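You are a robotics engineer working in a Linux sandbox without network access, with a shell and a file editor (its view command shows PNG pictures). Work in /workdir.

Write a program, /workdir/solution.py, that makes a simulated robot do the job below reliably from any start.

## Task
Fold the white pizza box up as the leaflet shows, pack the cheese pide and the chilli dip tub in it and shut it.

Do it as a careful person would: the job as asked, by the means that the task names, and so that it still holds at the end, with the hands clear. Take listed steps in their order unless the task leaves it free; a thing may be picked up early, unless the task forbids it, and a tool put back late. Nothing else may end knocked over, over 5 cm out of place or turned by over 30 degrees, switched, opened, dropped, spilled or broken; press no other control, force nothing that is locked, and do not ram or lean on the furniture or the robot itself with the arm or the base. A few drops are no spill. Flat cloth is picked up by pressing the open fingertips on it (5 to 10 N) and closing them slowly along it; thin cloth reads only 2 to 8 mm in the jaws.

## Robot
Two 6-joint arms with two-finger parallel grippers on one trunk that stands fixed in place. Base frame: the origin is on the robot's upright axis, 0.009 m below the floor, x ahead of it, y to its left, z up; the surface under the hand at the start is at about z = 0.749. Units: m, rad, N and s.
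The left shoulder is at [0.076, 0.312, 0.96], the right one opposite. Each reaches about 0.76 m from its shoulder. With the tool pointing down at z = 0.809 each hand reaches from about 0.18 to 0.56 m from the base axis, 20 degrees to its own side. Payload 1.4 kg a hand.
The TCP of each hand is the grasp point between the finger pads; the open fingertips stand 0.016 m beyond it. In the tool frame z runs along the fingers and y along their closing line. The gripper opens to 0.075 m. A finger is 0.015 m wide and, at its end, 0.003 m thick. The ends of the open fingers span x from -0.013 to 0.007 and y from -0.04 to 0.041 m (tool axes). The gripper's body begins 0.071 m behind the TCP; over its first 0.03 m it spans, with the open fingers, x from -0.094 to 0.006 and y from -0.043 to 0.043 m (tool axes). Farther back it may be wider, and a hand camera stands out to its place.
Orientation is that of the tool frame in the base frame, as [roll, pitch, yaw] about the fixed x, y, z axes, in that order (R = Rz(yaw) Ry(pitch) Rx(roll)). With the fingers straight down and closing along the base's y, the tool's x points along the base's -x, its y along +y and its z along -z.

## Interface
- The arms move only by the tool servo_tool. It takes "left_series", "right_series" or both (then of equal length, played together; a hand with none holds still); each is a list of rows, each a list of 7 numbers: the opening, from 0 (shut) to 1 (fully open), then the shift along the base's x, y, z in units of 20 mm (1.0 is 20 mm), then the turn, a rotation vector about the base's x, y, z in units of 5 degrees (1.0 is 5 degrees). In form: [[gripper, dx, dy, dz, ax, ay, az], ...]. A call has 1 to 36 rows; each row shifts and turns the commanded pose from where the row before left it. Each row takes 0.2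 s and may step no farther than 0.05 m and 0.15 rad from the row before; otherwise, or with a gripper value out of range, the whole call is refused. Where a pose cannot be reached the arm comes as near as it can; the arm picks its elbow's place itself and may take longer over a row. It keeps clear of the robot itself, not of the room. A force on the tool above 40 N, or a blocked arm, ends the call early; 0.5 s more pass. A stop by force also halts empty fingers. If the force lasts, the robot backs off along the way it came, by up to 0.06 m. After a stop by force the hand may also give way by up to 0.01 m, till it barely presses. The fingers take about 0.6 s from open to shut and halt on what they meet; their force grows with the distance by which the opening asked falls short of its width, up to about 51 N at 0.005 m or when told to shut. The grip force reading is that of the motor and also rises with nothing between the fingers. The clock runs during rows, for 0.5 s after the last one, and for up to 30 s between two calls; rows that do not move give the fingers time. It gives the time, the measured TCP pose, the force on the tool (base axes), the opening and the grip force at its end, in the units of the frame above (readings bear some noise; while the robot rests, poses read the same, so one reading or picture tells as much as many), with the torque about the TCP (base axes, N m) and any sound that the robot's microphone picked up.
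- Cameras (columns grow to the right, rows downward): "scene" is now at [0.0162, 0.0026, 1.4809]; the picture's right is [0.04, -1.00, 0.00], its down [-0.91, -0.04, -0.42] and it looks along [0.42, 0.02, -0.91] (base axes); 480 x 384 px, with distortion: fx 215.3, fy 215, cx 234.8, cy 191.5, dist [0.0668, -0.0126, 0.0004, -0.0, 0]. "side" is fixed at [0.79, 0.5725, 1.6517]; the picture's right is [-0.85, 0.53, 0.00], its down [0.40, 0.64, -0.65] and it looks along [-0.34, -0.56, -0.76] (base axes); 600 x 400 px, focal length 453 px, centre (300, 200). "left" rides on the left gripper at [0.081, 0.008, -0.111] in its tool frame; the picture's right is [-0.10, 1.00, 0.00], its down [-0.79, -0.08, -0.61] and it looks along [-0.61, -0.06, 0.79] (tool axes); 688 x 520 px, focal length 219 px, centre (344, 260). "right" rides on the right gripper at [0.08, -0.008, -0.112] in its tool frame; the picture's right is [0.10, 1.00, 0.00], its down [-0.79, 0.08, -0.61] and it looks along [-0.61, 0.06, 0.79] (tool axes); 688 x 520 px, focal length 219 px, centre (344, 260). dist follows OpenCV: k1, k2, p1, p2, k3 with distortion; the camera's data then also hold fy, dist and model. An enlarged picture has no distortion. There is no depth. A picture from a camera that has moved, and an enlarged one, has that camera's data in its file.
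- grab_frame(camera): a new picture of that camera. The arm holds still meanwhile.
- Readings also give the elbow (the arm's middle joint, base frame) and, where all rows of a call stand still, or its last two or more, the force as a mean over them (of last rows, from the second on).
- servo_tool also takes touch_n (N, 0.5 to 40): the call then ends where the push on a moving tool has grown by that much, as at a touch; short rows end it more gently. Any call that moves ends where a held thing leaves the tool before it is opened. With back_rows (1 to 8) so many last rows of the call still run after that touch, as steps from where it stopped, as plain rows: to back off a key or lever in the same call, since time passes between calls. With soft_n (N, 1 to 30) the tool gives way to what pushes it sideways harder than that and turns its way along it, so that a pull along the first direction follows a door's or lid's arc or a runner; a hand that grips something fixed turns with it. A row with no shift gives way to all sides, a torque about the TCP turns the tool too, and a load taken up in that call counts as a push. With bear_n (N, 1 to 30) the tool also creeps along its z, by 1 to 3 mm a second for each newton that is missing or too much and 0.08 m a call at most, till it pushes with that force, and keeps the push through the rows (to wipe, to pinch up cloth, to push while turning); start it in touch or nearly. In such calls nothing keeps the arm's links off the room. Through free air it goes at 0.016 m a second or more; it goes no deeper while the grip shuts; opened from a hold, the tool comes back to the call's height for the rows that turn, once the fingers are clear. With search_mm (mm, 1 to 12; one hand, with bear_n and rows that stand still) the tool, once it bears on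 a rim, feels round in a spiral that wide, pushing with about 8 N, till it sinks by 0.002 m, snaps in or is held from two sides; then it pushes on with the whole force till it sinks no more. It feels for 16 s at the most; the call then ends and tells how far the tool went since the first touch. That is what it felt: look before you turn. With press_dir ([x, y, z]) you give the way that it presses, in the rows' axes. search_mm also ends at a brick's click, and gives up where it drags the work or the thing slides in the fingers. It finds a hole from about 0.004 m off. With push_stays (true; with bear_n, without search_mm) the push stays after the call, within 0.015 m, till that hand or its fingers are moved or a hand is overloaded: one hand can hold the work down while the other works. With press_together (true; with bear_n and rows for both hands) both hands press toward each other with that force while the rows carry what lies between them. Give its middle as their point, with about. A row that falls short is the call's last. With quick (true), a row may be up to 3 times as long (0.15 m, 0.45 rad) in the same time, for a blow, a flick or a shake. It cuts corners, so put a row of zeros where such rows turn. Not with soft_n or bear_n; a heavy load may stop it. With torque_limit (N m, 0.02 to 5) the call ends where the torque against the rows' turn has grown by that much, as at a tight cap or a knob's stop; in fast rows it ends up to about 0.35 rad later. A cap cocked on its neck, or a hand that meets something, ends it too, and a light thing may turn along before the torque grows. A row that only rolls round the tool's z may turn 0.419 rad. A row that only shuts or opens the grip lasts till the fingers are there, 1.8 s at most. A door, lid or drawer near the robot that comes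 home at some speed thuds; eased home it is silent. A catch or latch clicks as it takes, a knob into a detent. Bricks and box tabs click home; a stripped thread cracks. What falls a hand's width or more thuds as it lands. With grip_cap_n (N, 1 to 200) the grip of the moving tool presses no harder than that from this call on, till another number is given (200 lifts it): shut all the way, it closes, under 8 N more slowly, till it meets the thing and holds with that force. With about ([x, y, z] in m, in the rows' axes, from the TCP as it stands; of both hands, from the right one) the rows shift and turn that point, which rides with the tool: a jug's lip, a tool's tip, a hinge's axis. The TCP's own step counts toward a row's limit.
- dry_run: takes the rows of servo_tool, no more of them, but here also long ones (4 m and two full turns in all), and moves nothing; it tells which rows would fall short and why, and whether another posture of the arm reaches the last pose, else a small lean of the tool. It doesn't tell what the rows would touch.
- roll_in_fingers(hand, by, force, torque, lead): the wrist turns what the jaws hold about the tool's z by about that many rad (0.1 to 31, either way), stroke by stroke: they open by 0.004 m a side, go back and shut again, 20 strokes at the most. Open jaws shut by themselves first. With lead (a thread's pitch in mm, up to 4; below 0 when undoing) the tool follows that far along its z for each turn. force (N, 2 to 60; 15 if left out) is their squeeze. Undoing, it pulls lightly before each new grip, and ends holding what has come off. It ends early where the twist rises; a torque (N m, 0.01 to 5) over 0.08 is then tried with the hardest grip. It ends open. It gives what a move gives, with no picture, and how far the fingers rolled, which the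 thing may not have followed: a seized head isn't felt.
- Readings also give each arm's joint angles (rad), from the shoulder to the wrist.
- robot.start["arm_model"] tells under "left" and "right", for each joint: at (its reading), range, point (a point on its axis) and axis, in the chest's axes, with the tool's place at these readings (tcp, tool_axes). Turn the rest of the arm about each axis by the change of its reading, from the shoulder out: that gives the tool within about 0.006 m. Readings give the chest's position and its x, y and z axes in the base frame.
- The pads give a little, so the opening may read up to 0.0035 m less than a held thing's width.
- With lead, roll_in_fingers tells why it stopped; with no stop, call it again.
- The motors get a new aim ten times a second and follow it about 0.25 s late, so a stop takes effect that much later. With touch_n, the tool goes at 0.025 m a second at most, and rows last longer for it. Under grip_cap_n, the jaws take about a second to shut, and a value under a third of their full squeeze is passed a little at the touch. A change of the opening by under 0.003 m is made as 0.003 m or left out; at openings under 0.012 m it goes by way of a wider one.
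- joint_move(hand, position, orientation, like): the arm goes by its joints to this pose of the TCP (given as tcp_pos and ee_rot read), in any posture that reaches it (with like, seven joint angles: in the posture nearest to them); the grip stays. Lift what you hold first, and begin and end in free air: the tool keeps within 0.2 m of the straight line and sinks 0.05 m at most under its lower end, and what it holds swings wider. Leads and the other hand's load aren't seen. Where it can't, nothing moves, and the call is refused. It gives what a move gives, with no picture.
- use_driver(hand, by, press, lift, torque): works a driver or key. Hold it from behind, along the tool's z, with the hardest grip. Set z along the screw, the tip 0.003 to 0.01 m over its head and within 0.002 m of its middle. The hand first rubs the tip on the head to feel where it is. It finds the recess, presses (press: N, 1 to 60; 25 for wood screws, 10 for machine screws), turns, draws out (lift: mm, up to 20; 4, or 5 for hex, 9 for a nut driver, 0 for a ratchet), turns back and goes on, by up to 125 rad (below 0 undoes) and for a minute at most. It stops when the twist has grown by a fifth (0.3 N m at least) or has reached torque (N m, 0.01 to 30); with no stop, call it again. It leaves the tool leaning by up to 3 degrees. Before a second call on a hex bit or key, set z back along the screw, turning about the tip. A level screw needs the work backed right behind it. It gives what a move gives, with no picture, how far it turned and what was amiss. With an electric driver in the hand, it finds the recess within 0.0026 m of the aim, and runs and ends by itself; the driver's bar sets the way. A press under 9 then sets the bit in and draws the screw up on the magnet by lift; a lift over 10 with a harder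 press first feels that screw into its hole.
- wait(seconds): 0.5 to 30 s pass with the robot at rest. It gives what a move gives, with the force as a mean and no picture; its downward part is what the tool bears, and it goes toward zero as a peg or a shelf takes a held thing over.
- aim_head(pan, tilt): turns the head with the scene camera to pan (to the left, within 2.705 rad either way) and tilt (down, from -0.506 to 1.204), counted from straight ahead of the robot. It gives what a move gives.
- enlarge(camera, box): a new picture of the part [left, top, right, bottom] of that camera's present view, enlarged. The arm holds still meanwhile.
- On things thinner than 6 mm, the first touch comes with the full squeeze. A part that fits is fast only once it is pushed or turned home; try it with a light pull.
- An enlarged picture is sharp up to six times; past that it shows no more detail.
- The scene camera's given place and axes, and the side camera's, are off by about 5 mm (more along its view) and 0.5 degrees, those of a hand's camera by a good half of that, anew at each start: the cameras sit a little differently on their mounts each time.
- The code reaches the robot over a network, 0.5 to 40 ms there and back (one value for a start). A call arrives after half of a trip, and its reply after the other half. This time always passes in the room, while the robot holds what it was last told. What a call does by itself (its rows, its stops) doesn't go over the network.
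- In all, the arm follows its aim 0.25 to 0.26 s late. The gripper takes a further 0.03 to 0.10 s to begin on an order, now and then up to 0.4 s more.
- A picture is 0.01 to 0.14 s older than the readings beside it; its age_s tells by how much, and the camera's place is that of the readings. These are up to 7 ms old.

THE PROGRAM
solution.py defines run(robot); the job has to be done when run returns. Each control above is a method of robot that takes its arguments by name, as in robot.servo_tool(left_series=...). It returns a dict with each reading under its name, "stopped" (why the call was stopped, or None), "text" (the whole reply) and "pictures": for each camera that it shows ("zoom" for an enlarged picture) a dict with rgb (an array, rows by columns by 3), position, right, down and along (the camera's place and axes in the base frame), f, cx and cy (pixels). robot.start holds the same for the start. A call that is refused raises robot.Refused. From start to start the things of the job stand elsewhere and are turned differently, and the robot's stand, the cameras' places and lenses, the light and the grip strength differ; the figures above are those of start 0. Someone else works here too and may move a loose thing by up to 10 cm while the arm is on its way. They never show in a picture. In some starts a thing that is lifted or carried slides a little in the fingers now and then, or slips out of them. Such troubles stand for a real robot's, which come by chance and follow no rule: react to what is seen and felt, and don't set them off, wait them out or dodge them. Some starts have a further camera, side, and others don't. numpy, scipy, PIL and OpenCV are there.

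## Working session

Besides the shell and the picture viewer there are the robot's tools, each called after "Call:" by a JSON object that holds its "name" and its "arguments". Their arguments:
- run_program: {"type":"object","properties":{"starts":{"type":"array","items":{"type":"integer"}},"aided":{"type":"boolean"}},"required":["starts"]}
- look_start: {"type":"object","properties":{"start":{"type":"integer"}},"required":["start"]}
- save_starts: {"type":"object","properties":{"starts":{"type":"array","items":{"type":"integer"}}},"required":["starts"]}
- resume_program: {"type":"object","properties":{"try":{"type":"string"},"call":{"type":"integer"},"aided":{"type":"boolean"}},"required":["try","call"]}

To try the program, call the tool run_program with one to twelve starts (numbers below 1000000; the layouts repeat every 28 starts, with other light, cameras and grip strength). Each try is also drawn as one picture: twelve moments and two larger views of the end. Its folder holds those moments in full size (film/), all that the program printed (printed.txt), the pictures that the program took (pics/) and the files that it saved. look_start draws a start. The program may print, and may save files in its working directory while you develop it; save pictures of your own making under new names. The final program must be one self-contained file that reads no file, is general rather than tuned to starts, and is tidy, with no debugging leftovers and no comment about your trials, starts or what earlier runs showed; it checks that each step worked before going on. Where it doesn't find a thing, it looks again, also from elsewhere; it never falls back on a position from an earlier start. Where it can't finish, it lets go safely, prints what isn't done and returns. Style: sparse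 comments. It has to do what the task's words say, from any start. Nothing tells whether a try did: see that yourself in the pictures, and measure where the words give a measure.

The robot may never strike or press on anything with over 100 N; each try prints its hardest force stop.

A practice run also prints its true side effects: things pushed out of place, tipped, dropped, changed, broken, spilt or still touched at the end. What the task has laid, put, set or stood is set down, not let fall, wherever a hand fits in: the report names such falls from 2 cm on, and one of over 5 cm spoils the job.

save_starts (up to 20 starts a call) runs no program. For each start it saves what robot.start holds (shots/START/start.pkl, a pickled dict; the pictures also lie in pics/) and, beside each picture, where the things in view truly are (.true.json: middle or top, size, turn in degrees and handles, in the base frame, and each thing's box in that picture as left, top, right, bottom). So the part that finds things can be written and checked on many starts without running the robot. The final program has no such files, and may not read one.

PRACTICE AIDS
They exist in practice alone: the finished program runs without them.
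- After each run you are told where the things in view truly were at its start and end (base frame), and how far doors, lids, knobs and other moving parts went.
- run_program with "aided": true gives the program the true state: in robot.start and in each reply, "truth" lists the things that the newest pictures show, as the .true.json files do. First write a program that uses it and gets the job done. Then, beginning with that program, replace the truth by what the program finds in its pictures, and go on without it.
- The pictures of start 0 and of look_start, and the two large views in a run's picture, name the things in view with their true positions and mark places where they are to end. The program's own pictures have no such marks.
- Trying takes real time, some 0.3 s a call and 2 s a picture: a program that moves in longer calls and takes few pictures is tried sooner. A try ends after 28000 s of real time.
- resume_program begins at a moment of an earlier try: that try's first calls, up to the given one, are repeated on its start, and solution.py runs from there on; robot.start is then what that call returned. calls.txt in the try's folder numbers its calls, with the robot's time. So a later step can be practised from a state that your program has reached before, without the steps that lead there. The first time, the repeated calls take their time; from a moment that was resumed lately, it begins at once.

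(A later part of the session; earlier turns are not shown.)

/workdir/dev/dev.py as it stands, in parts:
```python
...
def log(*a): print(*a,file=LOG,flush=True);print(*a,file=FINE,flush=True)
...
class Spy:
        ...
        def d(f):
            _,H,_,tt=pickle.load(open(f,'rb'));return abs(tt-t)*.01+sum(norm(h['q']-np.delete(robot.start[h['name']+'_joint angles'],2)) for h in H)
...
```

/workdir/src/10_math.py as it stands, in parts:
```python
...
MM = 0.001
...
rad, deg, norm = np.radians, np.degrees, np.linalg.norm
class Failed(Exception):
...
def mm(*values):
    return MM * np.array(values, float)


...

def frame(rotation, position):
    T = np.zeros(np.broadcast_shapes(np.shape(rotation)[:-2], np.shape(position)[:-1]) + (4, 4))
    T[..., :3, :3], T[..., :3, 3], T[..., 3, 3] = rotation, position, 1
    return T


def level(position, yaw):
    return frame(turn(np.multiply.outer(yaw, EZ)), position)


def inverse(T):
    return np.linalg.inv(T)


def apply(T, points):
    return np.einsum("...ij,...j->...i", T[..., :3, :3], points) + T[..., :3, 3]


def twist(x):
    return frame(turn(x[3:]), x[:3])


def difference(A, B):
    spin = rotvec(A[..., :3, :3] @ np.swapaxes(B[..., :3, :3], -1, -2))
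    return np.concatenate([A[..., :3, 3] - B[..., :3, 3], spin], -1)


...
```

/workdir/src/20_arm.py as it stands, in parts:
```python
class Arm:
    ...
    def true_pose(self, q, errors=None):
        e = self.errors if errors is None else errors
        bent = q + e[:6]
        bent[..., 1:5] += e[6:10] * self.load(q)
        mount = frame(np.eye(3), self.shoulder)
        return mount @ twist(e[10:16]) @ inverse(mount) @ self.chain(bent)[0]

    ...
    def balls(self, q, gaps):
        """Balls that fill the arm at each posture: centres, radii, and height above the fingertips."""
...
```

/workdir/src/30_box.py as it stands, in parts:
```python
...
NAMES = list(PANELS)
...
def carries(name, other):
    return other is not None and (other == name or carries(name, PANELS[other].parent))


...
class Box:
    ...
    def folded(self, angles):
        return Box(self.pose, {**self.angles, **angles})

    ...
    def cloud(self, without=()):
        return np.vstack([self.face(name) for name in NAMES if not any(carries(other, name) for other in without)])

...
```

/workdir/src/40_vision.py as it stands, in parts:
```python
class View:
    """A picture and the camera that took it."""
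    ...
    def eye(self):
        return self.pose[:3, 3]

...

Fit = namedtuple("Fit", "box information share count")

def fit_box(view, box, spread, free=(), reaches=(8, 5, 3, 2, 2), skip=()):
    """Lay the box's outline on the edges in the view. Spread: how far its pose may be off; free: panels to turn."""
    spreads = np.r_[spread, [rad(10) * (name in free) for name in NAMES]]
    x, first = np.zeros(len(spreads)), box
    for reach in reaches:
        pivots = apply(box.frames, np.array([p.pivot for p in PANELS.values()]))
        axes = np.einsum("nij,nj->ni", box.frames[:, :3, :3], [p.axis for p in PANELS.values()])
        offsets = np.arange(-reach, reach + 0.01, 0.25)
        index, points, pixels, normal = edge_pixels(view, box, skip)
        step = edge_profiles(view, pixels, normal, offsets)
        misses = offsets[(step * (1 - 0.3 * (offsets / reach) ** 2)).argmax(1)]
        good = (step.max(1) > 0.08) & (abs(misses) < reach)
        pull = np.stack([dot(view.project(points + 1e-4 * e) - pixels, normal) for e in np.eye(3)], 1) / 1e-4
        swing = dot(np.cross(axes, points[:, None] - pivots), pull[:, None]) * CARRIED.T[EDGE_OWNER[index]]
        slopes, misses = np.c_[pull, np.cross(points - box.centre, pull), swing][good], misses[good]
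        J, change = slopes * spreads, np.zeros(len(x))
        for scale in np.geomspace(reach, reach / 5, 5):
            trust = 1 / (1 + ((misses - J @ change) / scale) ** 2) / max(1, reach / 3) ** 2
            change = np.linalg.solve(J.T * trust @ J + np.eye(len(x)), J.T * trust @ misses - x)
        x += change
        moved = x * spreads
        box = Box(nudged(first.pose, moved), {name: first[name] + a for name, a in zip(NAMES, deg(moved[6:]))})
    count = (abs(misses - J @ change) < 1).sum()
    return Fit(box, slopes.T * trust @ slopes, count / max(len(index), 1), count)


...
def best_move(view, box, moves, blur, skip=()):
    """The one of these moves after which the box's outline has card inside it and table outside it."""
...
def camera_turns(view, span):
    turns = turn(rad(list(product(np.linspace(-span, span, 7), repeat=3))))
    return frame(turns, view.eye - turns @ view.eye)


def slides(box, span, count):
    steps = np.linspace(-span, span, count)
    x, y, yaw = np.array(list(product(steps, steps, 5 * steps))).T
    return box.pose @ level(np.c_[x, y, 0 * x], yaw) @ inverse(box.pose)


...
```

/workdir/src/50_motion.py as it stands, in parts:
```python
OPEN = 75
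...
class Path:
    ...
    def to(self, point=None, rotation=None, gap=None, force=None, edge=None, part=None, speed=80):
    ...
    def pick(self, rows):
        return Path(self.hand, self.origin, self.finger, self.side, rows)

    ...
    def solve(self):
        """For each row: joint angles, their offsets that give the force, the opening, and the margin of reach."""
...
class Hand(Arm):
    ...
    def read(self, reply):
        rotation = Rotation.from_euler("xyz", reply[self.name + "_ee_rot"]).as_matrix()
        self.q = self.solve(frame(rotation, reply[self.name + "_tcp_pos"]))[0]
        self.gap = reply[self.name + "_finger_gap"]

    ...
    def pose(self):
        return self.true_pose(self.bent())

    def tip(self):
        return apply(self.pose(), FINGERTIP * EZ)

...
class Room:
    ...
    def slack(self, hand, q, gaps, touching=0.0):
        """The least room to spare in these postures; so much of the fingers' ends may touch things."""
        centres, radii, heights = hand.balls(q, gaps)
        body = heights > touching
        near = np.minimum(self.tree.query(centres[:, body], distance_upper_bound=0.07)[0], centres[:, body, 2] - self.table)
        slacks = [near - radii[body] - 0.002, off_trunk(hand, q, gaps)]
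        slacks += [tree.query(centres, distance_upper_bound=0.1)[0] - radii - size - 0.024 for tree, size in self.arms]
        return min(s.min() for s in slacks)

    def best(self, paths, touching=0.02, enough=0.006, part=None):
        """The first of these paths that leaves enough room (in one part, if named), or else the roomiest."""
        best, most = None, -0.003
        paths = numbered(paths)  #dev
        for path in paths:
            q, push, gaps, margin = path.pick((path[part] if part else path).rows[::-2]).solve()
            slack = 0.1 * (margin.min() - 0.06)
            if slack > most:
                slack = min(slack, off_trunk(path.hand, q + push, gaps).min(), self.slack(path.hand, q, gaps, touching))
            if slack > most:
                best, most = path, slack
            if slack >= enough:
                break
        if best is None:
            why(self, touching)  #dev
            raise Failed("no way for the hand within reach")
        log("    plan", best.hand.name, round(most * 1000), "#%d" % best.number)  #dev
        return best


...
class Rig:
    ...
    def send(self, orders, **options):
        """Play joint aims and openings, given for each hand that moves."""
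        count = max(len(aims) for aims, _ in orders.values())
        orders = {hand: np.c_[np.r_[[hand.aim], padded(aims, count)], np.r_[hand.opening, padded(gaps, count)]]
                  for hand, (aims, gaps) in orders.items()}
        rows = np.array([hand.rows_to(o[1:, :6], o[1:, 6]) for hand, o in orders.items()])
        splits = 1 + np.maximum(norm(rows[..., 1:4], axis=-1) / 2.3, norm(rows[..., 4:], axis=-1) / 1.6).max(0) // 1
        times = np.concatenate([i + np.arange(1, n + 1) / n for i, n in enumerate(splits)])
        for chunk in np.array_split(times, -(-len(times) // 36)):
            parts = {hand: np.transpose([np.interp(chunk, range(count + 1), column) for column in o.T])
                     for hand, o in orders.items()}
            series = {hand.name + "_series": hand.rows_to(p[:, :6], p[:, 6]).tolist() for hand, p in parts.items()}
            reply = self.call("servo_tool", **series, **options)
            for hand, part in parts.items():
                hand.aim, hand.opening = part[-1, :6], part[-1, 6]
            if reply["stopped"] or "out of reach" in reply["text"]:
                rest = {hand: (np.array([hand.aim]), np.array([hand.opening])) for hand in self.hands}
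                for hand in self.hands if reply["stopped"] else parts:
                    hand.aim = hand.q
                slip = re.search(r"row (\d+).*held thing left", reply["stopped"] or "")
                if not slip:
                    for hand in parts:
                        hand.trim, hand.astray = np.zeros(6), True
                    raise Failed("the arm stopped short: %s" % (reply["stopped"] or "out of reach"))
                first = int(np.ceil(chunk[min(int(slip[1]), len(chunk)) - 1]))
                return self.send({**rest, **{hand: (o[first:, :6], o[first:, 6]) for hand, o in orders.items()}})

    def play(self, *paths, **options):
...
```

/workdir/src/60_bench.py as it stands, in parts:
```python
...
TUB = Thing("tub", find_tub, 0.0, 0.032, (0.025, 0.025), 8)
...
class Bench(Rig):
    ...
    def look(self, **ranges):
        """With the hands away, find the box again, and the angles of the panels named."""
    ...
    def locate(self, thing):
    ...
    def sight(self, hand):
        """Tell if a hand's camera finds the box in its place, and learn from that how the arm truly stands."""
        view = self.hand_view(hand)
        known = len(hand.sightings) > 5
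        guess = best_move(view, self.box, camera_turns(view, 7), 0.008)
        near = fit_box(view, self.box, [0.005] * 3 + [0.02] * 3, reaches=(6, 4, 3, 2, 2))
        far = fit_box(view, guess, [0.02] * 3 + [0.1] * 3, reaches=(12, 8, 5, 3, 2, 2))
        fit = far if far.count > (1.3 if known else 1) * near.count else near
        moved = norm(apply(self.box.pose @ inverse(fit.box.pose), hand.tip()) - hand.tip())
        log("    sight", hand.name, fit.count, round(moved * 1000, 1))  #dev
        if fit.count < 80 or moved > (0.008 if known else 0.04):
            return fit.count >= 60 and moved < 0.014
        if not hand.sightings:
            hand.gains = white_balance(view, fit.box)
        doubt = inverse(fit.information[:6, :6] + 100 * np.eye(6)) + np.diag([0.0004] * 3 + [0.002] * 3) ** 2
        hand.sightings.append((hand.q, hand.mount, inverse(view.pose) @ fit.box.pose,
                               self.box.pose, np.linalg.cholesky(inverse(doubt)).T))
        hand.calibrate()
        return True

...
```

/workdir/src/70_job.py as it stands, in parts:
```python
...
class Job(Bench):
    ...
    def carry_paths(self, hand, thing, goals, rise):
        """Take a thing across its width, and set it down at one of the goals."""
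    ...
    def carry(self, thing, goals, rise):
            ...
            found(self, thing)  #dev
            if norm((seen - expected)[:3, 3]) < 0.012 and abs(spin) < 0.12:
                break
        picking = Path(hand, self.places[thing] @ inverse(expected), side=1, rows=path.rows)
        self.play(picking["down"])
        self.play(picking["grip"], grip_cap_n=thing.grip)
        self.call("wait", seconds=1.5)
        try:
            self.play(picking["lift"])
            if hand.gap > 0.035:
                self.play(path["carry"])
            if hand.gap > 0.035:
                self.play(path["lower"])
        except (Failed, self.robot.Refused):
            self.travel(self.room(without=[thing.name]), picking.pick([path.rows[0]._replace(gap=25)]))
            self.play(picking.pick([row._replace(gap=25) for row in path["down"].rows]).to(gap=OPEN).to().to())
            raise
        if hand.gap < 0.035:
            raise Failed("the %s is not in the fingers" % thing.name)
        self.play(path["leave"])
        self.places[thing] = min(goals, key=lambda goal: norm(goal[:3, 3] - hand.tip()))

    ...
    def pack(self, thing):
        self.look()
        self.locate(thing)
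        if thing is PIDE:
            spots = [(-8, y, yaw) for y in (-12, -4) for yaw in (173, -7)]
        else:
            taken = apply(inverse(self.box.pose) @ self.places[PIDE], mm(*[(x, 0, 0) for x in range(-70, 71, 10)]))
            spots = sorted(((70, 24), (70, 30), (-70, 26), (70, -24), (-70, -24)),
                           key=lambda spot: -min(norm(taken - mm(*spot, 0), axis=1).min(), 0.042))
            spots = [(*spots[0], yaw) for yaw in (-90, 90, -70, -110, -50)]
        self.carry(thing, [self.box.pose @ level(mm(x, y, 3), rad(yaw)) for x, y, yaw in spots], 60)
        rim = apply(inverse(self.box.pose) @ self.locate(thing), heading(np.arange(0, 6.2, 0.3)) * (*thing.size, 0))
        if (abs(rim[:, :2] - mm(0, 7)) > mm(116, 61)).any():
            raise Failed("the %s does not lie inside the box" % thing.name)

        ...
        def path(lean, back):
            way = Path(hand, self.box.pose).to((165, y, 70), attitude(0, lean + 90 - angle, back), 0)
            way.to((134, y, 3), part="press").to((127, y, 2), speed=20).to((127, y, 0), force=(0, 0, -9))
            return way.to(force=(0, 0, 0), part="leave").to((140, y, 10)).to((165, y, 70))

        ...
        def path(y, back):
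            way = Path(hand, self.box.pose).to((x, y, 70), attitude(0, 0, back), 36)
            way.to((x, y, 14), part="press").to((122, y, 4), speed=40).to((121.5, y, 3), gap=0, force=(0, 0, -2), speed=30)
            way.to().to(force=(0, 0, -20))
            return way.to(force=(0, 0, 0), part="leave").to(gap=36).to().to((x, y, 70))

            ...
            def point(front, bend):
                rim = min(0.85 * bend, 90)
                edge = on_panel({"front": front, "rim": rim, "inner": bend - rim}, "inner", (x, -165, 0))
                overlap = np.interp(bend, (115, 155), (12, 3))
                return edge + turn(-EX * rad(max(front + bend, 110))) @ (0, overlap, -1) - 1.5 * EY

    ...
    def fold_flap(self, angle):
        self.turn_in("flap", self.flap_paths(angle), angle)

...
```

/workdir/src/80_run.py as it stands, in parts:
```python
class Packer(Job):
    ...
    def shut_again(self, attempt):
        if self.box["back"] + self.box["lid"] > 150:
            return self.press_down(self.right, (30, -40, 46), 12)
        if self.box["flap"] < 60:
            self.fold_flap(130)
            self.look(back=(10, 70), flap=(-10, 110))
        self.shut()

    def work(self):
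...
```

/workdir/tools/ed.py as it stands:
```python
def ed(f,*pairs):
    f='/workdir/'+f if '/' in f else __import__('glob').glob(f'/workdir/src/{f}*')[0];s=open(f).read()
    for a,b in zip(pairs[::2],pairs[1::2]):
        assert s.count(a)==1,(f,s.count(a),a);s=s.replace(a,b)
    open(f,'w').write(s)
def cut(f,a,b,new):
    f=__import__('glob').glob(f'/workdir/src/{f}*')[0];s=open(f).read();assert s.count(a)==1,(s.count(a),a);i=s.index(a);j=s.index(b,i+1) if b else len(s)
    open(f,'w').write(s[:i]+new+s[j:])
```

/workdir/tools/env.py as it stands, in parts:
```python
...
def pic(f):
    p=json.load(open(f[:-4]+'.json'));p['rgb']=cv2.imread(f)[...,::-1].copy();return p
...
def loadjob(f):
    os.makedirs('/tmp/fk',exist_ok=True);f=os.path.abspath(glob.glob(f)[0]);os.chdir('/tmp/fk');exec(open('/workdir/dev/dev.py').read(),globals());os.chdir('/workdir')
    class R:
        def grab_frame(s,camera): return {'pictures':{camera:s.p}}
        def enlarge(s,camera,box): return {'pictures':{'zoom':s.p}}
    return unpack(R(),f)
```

View /workdir/pics/m0.png

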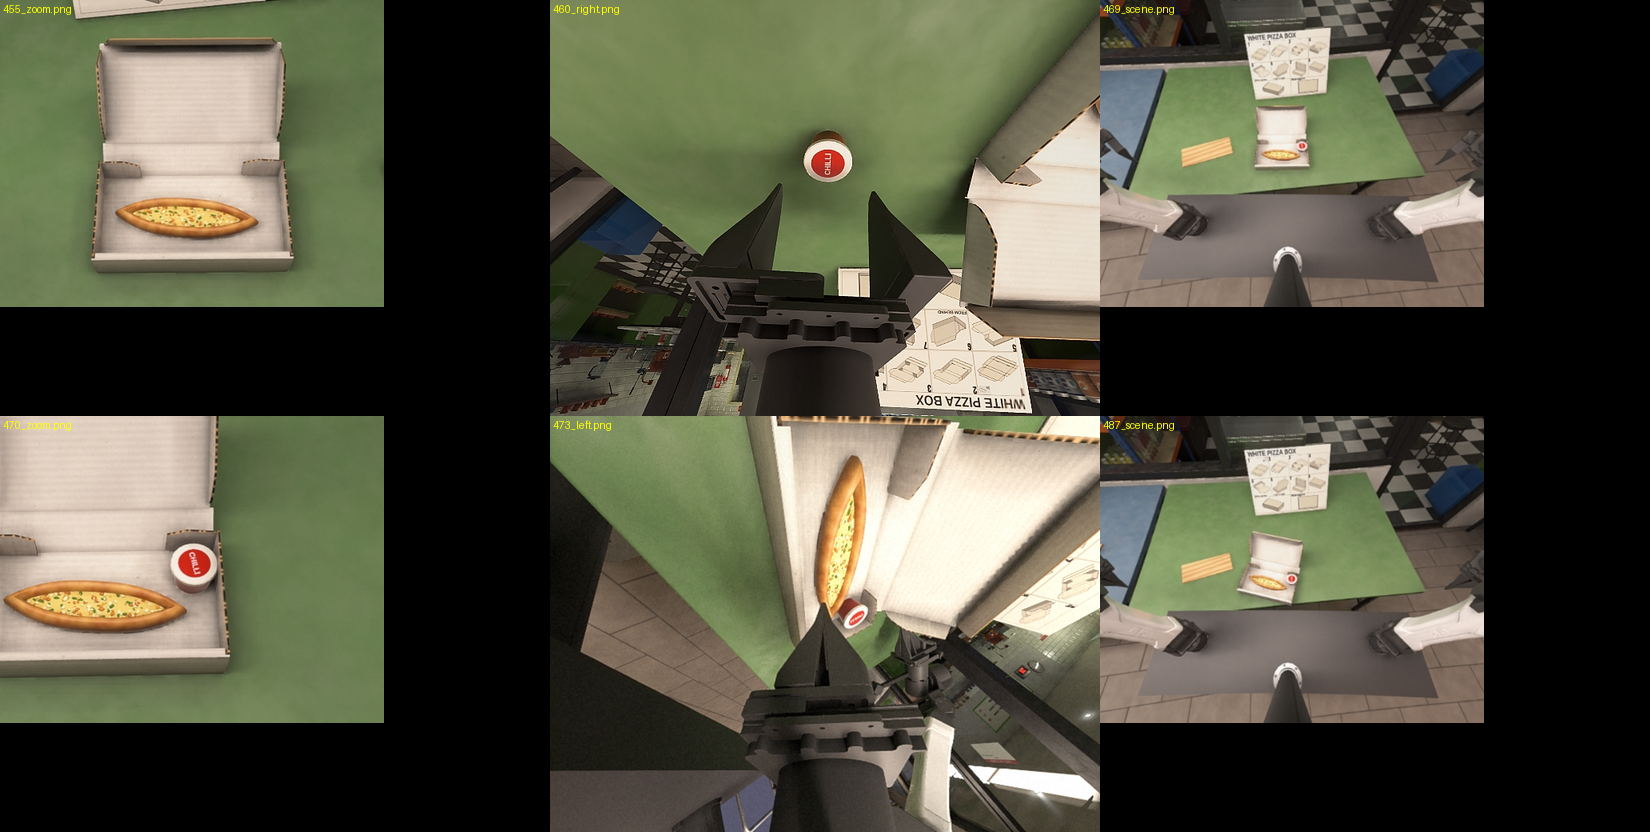

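```bash
cd /workdir && cat > /tmp/e.py <<'E'
exec(open('tools/ed.py').read())
ed('50','''        """The least room to spare in these postures; so much of the fingers' ends may touch things."""
''','''        """The least room to spare on the way through these postures; so much of the fingers' ends may touch things."""
        states = np.c_[q, gaps]
        way = np.r_[0, np.cumsum(norm(np.diff(states, axis=0) * [0.45, 0.35, 0.3, 0.2, 0.15, 0.1, 0.5], axis=1) + 1e-6)]
        states = between(states, way, np.linspace(0, way[-1], 2 + int(way[-1] / 0.012)))
        q, gaps = states[:, :6], states[:, 6]
''','''np.transpose([np.interp(chunk, range(count + 1), column) for column in o.T])
                     for hand''','between(o, range(count + 1), chunk) for hand',
'path.pick((path[part] if part else path).rows[::-2]).solve()','(path[part] if part else path).solve()')
ed('10','def frame(','''def between(rows, marks, wanted):
    return np.transpose([np.interp(wanted, marks, column) for column in rows.T])


def frame(''')
cut('70','        try:\n            self.play(picking["lift"])','        self.play(path["leave"])','''        try:
            for move in (picking["lift"], path["carry"], path["lower"]):
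                self.play(move)
                if hand.gap < 0.035:
                    raise Failed("the %s is not in the fingers" % thing.name)
            if hand.tip()[2] > MM * path["lower"].rows[-1].point[2] + 0.012:
                raise Failed("the %s does not go down" % thing.name)
        except (Failed, self.robot.Refused):
            if hand.gap > 0.035:
                rows = path["carry"].rows
                here = np.argmin([norm(MM * row.point - hand.tip()) for row in rows])
                self.play(path.pick(rows[here::-1]))
                self.play(picking.pick([row._replace(gap=25) for row in path["down"].rows]).to(gap=OPEN).to().to())
            raise
''')
ed('80','''        if self.box["flap"] < 60:
            self.fold_flap(130)
            self.look(back=(10, 70), flap=(-10, 110))
''','''        if self.box["flap"] < 60:
            self.fold_flap(130)
            self.look(back=(10, 70), flap=(-10, 110))
''')
ed('70','''        rim = apply(inverse(self.box.pose) @ self.locate(thing)''','''        rim = apply(inverse(self.look().pose) @ self.locate(thing)''')
E
python3 /tmp/e.py; cat > /tmp/t2.py <<'E'
exec(open('/workdir/tools/env.py').read())
job=loadjob('runs/050_start2/cp396*');log=print
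goals=[job.box.pose@level(mm(70,30,3),rad(y)) for y in (-90,90,-70,-110,-50)]
room=job.room(without=['tub']);P=list(job.carry_paths(job.right,TUB,goals,60))
p=P[35];q,push,g,m=p.solve();print(room.slack(p.hand,q,g,.034))
t=time.time();room.best(P,.034,.003);print(time.time()-t)
job=loadjob('runs/051_start2/cp412*');log=print
h=job.left;p=pic('runs/051_start2/pics/473_left.png');v=View(p,gains=h.gains);q=h.solve(v.given@inverse(h.mount))[0];v.pose=h.true_pose(q)@h.mount@twist(h.errors[16:])
near=fit_box(v,job.box,[.005]*3+[.02]*3,reaches=(6,4,3,2,2));print(near.count,near.share,difference(near.box.pose,job.box.pose)*1000)
for mv in camera_turns(v,7),slides(job.box,.06,13):
  t=time.time();gs=best_move(v,job.box,mv,.008);far=fit_box(v,gs,[.02]*3+[.1]*3,reaches=(12,8,5,3,2,2));print(far.count,far.share,difference(gs.pose,job.box.pose)*1000,difference(far.box.pose,job.box.pose)*1000,time.time()-t)
E
python3 /tmp/t2.py; grep -h sight runs/051*/log.txt;  grep -h sight runs/050*/log.txt | tr -s ' \n' ' '
```

```text
0.009636148640390288
    plan right 4 #14
0.12081122398376465
78 0.22285714285714286 [-4.345 -0.17  -0.004 -1.534 -9.306  3.332]
98 0.28 [-0.872  5.095 -5.095  0.    40.724 40.724] [-4.7    8.272 -2.822 42.79  38.541 20.398] 0.06270241737365723
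137 0.556910569105691 [-0.161 19.999 -0.     0.     0.    -0.   ] [ -3.443  28.401  -1.812 -14.677 -45.233  -2.676] 0.10957169532775879
    sight left 81 6.0
ERROR Failed('the box is not in sight') [('from_step', 1813), ('work', 1707), ('<lambda>', 1813), ('ach', 1812), ('achieve', 1644), ('stays_shut', 1674), ('look', 927)]
 sight right 216 0.9 sight left 210 1.3 sight right 211 1.8 sight left 239 1.9 sight left 114 3.6 sight left 196 5.3 sight left 201 11.1 sight right 171 9.7 sight left 212 6.9 sight left 203 3.4 sight left 158 3.1 
```

```bash
cd /workdir && cat > /tmp/t2.py <<'E'
exec(open('/workdir/tools/env.py').read())
job=loadjob('runs/050_start2/cp396*');log=print
goals=[job.box.pose@level(mm(70,30,3),rad(y)) for y in (-90,90,-70,-110,-50)]
P=list(job.carry_paths(job.right,TUB,goals,60));p=P[35]['carry'];q,push,g,m=p.solve();q=between(q,range(len(q)),np.arange(0,len(q)-1,.5))
c,r,h=p.hand.balls(q,np.full(len(q),.048))
for b in job.box,job.box.folded(dict(back=38,lid=11,flap=75)):
    t=cKDTree(b.cloud());d,i=t.query(c);d-=r
    print([(int(dd.min()*1000),int(h[dd.argmin()]*1000)) for dd in d]);k=np.unravel_index(d.argmin(),d.shape);print(apply(inverse(b.pose),t.data[i[k]])*1000)
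print(q[[0,-1]])
E
python3 /tmp/t2.py; ls runs/051_start2/film
```

```text
[(125, 76), (125, 76), (126, 76), (126, 76), (127, 76), (128, 76), (129, 76), (120, 76), (112, 76), (104, 76), (96, 76), (88, 76), (80, 76), (73, 76), (66, 76), (60, 76), (55, 76), (47, 2), (40, 2), (33, 2), (28, 2), (25, 2), (26, 2), (28, 2), (34, 2), (32, 2), (28, 2), (26, 2), (27, 2), (31, 2)]
[122.285  42.124  46.493]
[(124, 76), (124, 76), (125, 76), (125, 76), (126, 76), (126, 76), (127, 76), (118, 76), (110, 76), (101, 76), (93, 76), (85, 76), (77, 76), (69, 76), (62, 76), (55, 76), (50, 76), (45, 76), (40, 2), (33, 2), (28, 2), (25, 2), (26, 2), (28, 2), (34, 2), (32, 2), (28, 2), (26, 2), (27, 2), (31, 2)]
[122.285  42.124  46.493]
[[-0.047  0.575  1.802  0.502  1.534 -0.004]
 [-0.59   0.594  1.599  0.715  1.437 -0.531]]
00_536s.png
01_564s.png
02_627s.png
03_660s.png
04_698s.png
05_775s.png
06_818s.png
07_911s.png
08_911s.png
09_937s.png
10_988s.png
11_988s.png
```

```bash
cd /workdir && cat > /tmp/e.py <<'E'
exec(open('tools/ed.py').read())
ed('50','np.linspace(0, way[-1], 2 + int(way[-1] / 0.012))','np.r_[way[::-2], np.arange(0, way[-1], 0.015)]')
ed('40','"box information share count"','"box doubt share count"','''    return Fit(box, slopes.T * trust @ slopes, count''','''    doubt = inverse(slopes.T * trust @ slopes + np.diag(np.r_[[0.1] * 6, spreads[6:] + 1e-5] ** -2))
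    return Fit(box, doubt[:6, :6], count''')
cut('60','        guess = best_move(view, self.box, camera_turns','        moved = norm','''        loose = [name for name in NAMES if carries("back", name) and self.box["back"] > 3]
        guess = best_move(view, self.box, slides(self.box, 0.06, 13) if known else camera_turns(view, 7), 0.008)
        near = fit_box(view, self.box, [0.005] * 3 + [0.02] * 3, loose, (6, 4, 3, 2, 2))
        far = fit_box(view, guess, [0.02] * 3 + [0.1] * 3, loose, (12, 8, 5, 3, 2, 2))
        fit = far if far.count > (1.25 if known else 1) * near.count else near
''')
ed('60','inverse(fit.information[:6, :6] + 100 * np.eye(6))','fit.doubt','hand.name, fit.count,','hand.name, near.count, far.count,')
ed('70','for x, y, yaw in spots], 60)','for x, y, yaw in spots], 80)')
E
python3 /tmp/e.py; tools/rebuild
```

```text
(no output)
```

Call:
{"name": "resume_program", "arguments": {"try": "050_start2", "call": 396, "aided": true}}

```text
start 2: the program ran to its end; ended at 985 s after 32 calls; force stops 0; side effects: none; picture: runs/052_start2/film.png
truly, at the start (base frame, m): white pizza box middle [0.384, 0.061, 0.748], turned -103.0 degrees; cheese pide middle [0.397, 0.396, 0.764], turned -73.0 degrees; white pizza box inside top [0.385, 0.061, 0.75], turned -103.0 degrees; chilli dip tub middle [0.461, -0.186, 0.763], turned -146.0 degrees; white pizza box right front ear middle [0.258, -0.058, 0.748], turned to -0.0 degrees (shut 90.0, open 0.0); white pizza box right side middle [0.352, -0.08, 0.748], turned to 0.0 degrees (shut 90.0, open 0.0); white pizza box front wall middle [0.292, 0.082, 0.748], turned to -0.0 degrees (shut 90.0, open 0.0); white pizza box wall top middle [0.267, 0.087, 0.748], turned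 to -0.0 degrees (shut 90.0, open 0.0); white pizza box inner wall middle [0.242, 0.093, 0.748], turned to -0.0 degrees (shut 90.0, open 0.0); white pizza box right back ear middle [0.444, -0.1, 0.748], turned to 0.0 degrees (shut 90.0, open 0.0); white pizza box back wall middle [0.476, 0.04, 0.748], turned to -0.0 degrees (shut 90.0, open 0.0); pide board middle [0.397, 0.396, 0.75], turned -161.0 degrees; white pizza box right lid wing middle [0.536, -0.111, 0.748], turned to 0.0 degrees (shut 90.0, open 0.0); white pizza box left front ear middle [0.321, 0.223, 0.748], turned to -0.0 degrees (shut 90.0, open 0.0); white pizza box left side middle [0.415, 0.202, 0.748], turned to 0.0 degrees (shut 90.0, open 0.0); white pizza box lid middle [0.563, 0.021, 0.748], turned to -0.0 degrees (shut 90.0, open 0.0)
truly, at the end (base frame, m): white pizza box middle [0.38, 0.003, 0.748], turned -90.0 degrees; cheese pide middle [0.38, 0.011, 0.761], turned -95.0 degrees; white pizza box inside top [0.382, 0.003, 0.75], turned -90.0 degrees; chilli dip tub middle [0.411, -0.068, 0.766], turned -176.0 degrees; pide board middle [0.397, 0.396, 0.75], turned -161.0 degrees
truly, parts that move: white pizza box right front ear turns from 90 (shut) to 0 (open) degrees: -0 at the start, -0 to -0 on the way, -0 at the end; white pizza box right side turns from 90 (shut) to 0 (open) degrees: 0 at the start, 0 to 89.5 on the way, 89.5 at the end; white pizza box front wall turns from 90 (shut) to 0 (open) degrees: -0 at the start, -0 to 89.4 on the way, 89.4 at the end; white pizza box wall top turns from 90 (shut) to 0 (open) degrees: -0 at the start, -0 to 82.8 on the way, 82.8 at the end; white pizza box inner wall turns from 90 (shut) to 0 (open) degrees: -0 at the start, -0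 to 96.4 on the way, 96.2 at the end; white pizza box right back ear turns from 90 (shut) to 0 (open) degrees: 0 at the start, 0 to 90.1 on the way, 89.3 at the end; white pizza box back wall turns from 90 (shut) to 0 (open) degrees: -0 at the start, -0 to 90.6 on the way, 87.1 at the end; white pizza box right lid wing turns from 90 (shut) to 0 (open) degrees: 0 at the start, 0 to 88 on the way, 88 at the end
```

```bash
cd /workdir && tools/lg '\.(leave|down|grip).*\) *(g[0-9]+)? *$' 150
```

```text
#### 052_start2
resume /workdir/runs/050_start2/cp396_911.pkl
 look 397 252/290 [377. 1.] -90 [-3. -2.] front=90 rim=90 inner=90 back=31 lid=17 flap=74 RS=89 RF=95 RB=87 RW=87 LS=89 LF=94 LB=91 LW=89
 found tub [ 452. -290.] 0 [-6. -2.] -175.0 0
 plan right 6 #35
 found tub [ 452. -290.] 0 [-6. -2.] -175.0 0
 r.lift (447 -291 779) e(-5 -1 -5) F(0 0 2) g48 
 r.carry (407 -70 853) e(-1 -2 2) F(0 0 -1) g48 
 r.lower (407 -70 773) e(-1 -1 5) F(0 0 -2) g48 
 look 411 251/290 [378. 1.] -90 [-2. -2.] front=90/89? rim=90/83? inner=90/96? back=31/38? lid=17/11? flap=74/75? RS=89/89? RF=95 RB=87/87? RW=87/88? 
 found tub [411. -69.] 0 [-2. -2.] -174.0 0
== CP 413 pack the tub t 937 real 29
 plan right 22 #1
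 plan left 19 #1
 sight left 239 241 2.4
 r.fold (49 -25 107) e(4 -7 -3) F(-1 0 -2) back=91 lid=60 RB=90
 l.tuck (49 -66 49) e(-1 3 0) F(0 0 -11) g10 r.tuck (44 -19 108) e(-1 6 8) F(-2 -2 -5) back=88 flap=104
 l.lower (48 -69 49) e(-2 0 0) F(0 0 -9) r.lower (45 -26 91) e(0 6 8) F(-2 -1 -5) back=85 lid=74 box+[-2 -1 0 -1 0]
 l.enter (48 -68 49) e(-2 1 0) F(1 -1 -8) r.enter (46 -30 78) e(1 4 5) F(-1 -1 -4) lid=79 flap=98
 l.shut (48 -68 49) e(-2 2 0) F(1 -2 -7) flap=92 box+[2 0 0 0 0]
 r.shut (50 -37 45) e(5 1 -1) F(-2 0 -10) back=90 lid=93 flap=88
 r.leave (65 -40 102) e(0 -2 -3) F(1 0 1) LB=89
 l.leave (87 -91 75) e(-3 4 0) F(1 -2 3) back=87
== CP 428 shut the box t 985 real 97
```

```bash
cd /workdir && cat > tools/sum <<'E'
#!/usr/bin/env python3
import sys,glob,re,os
n=sys.argv[1] if sys.argv[1:] else sorted(os.listdir('/workdir/runs'))[-1][:3]
for d in sorted(glob.glob(f'/workdir/runs/{n}_*'),key=lambda d:int(d.split('start')[1])):
    L=open(d+'/log.txt').read().split('\n');cp='';out=[];A={}
    for l in L:
        if l.startswith('== CP'): cp=l[6:]
        if l.startswith('AGAIN'): out.append('again:'+l[6:].replace('fold the ','').replace('right ','R').replace('left ','L').replace('front ear','F').replace('back ear','B')[:14])
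        if l.startswith('ERROR'): out.append('\n    ERR after CP '+cp.split(' t ')[0]+': '+l[6:130]+'\n   ')
        if '!!' in l and 'click' not in l: out.append('['+l.strip()[3:90]+']')
        if 'look' not in l:
            A.update(re.findall(r' (\w+)=(-?\d+)',l))
    print(d.split('_')[-1],'|',cp,'|',*out,'\n     ',' '.join(f'{k}{v}' for k,v in A.items()))
E
chmod +x tools/sum; tools/build <<'E'
def script(job,resumed):
    job.work()
E
```

```text
(no output)
```

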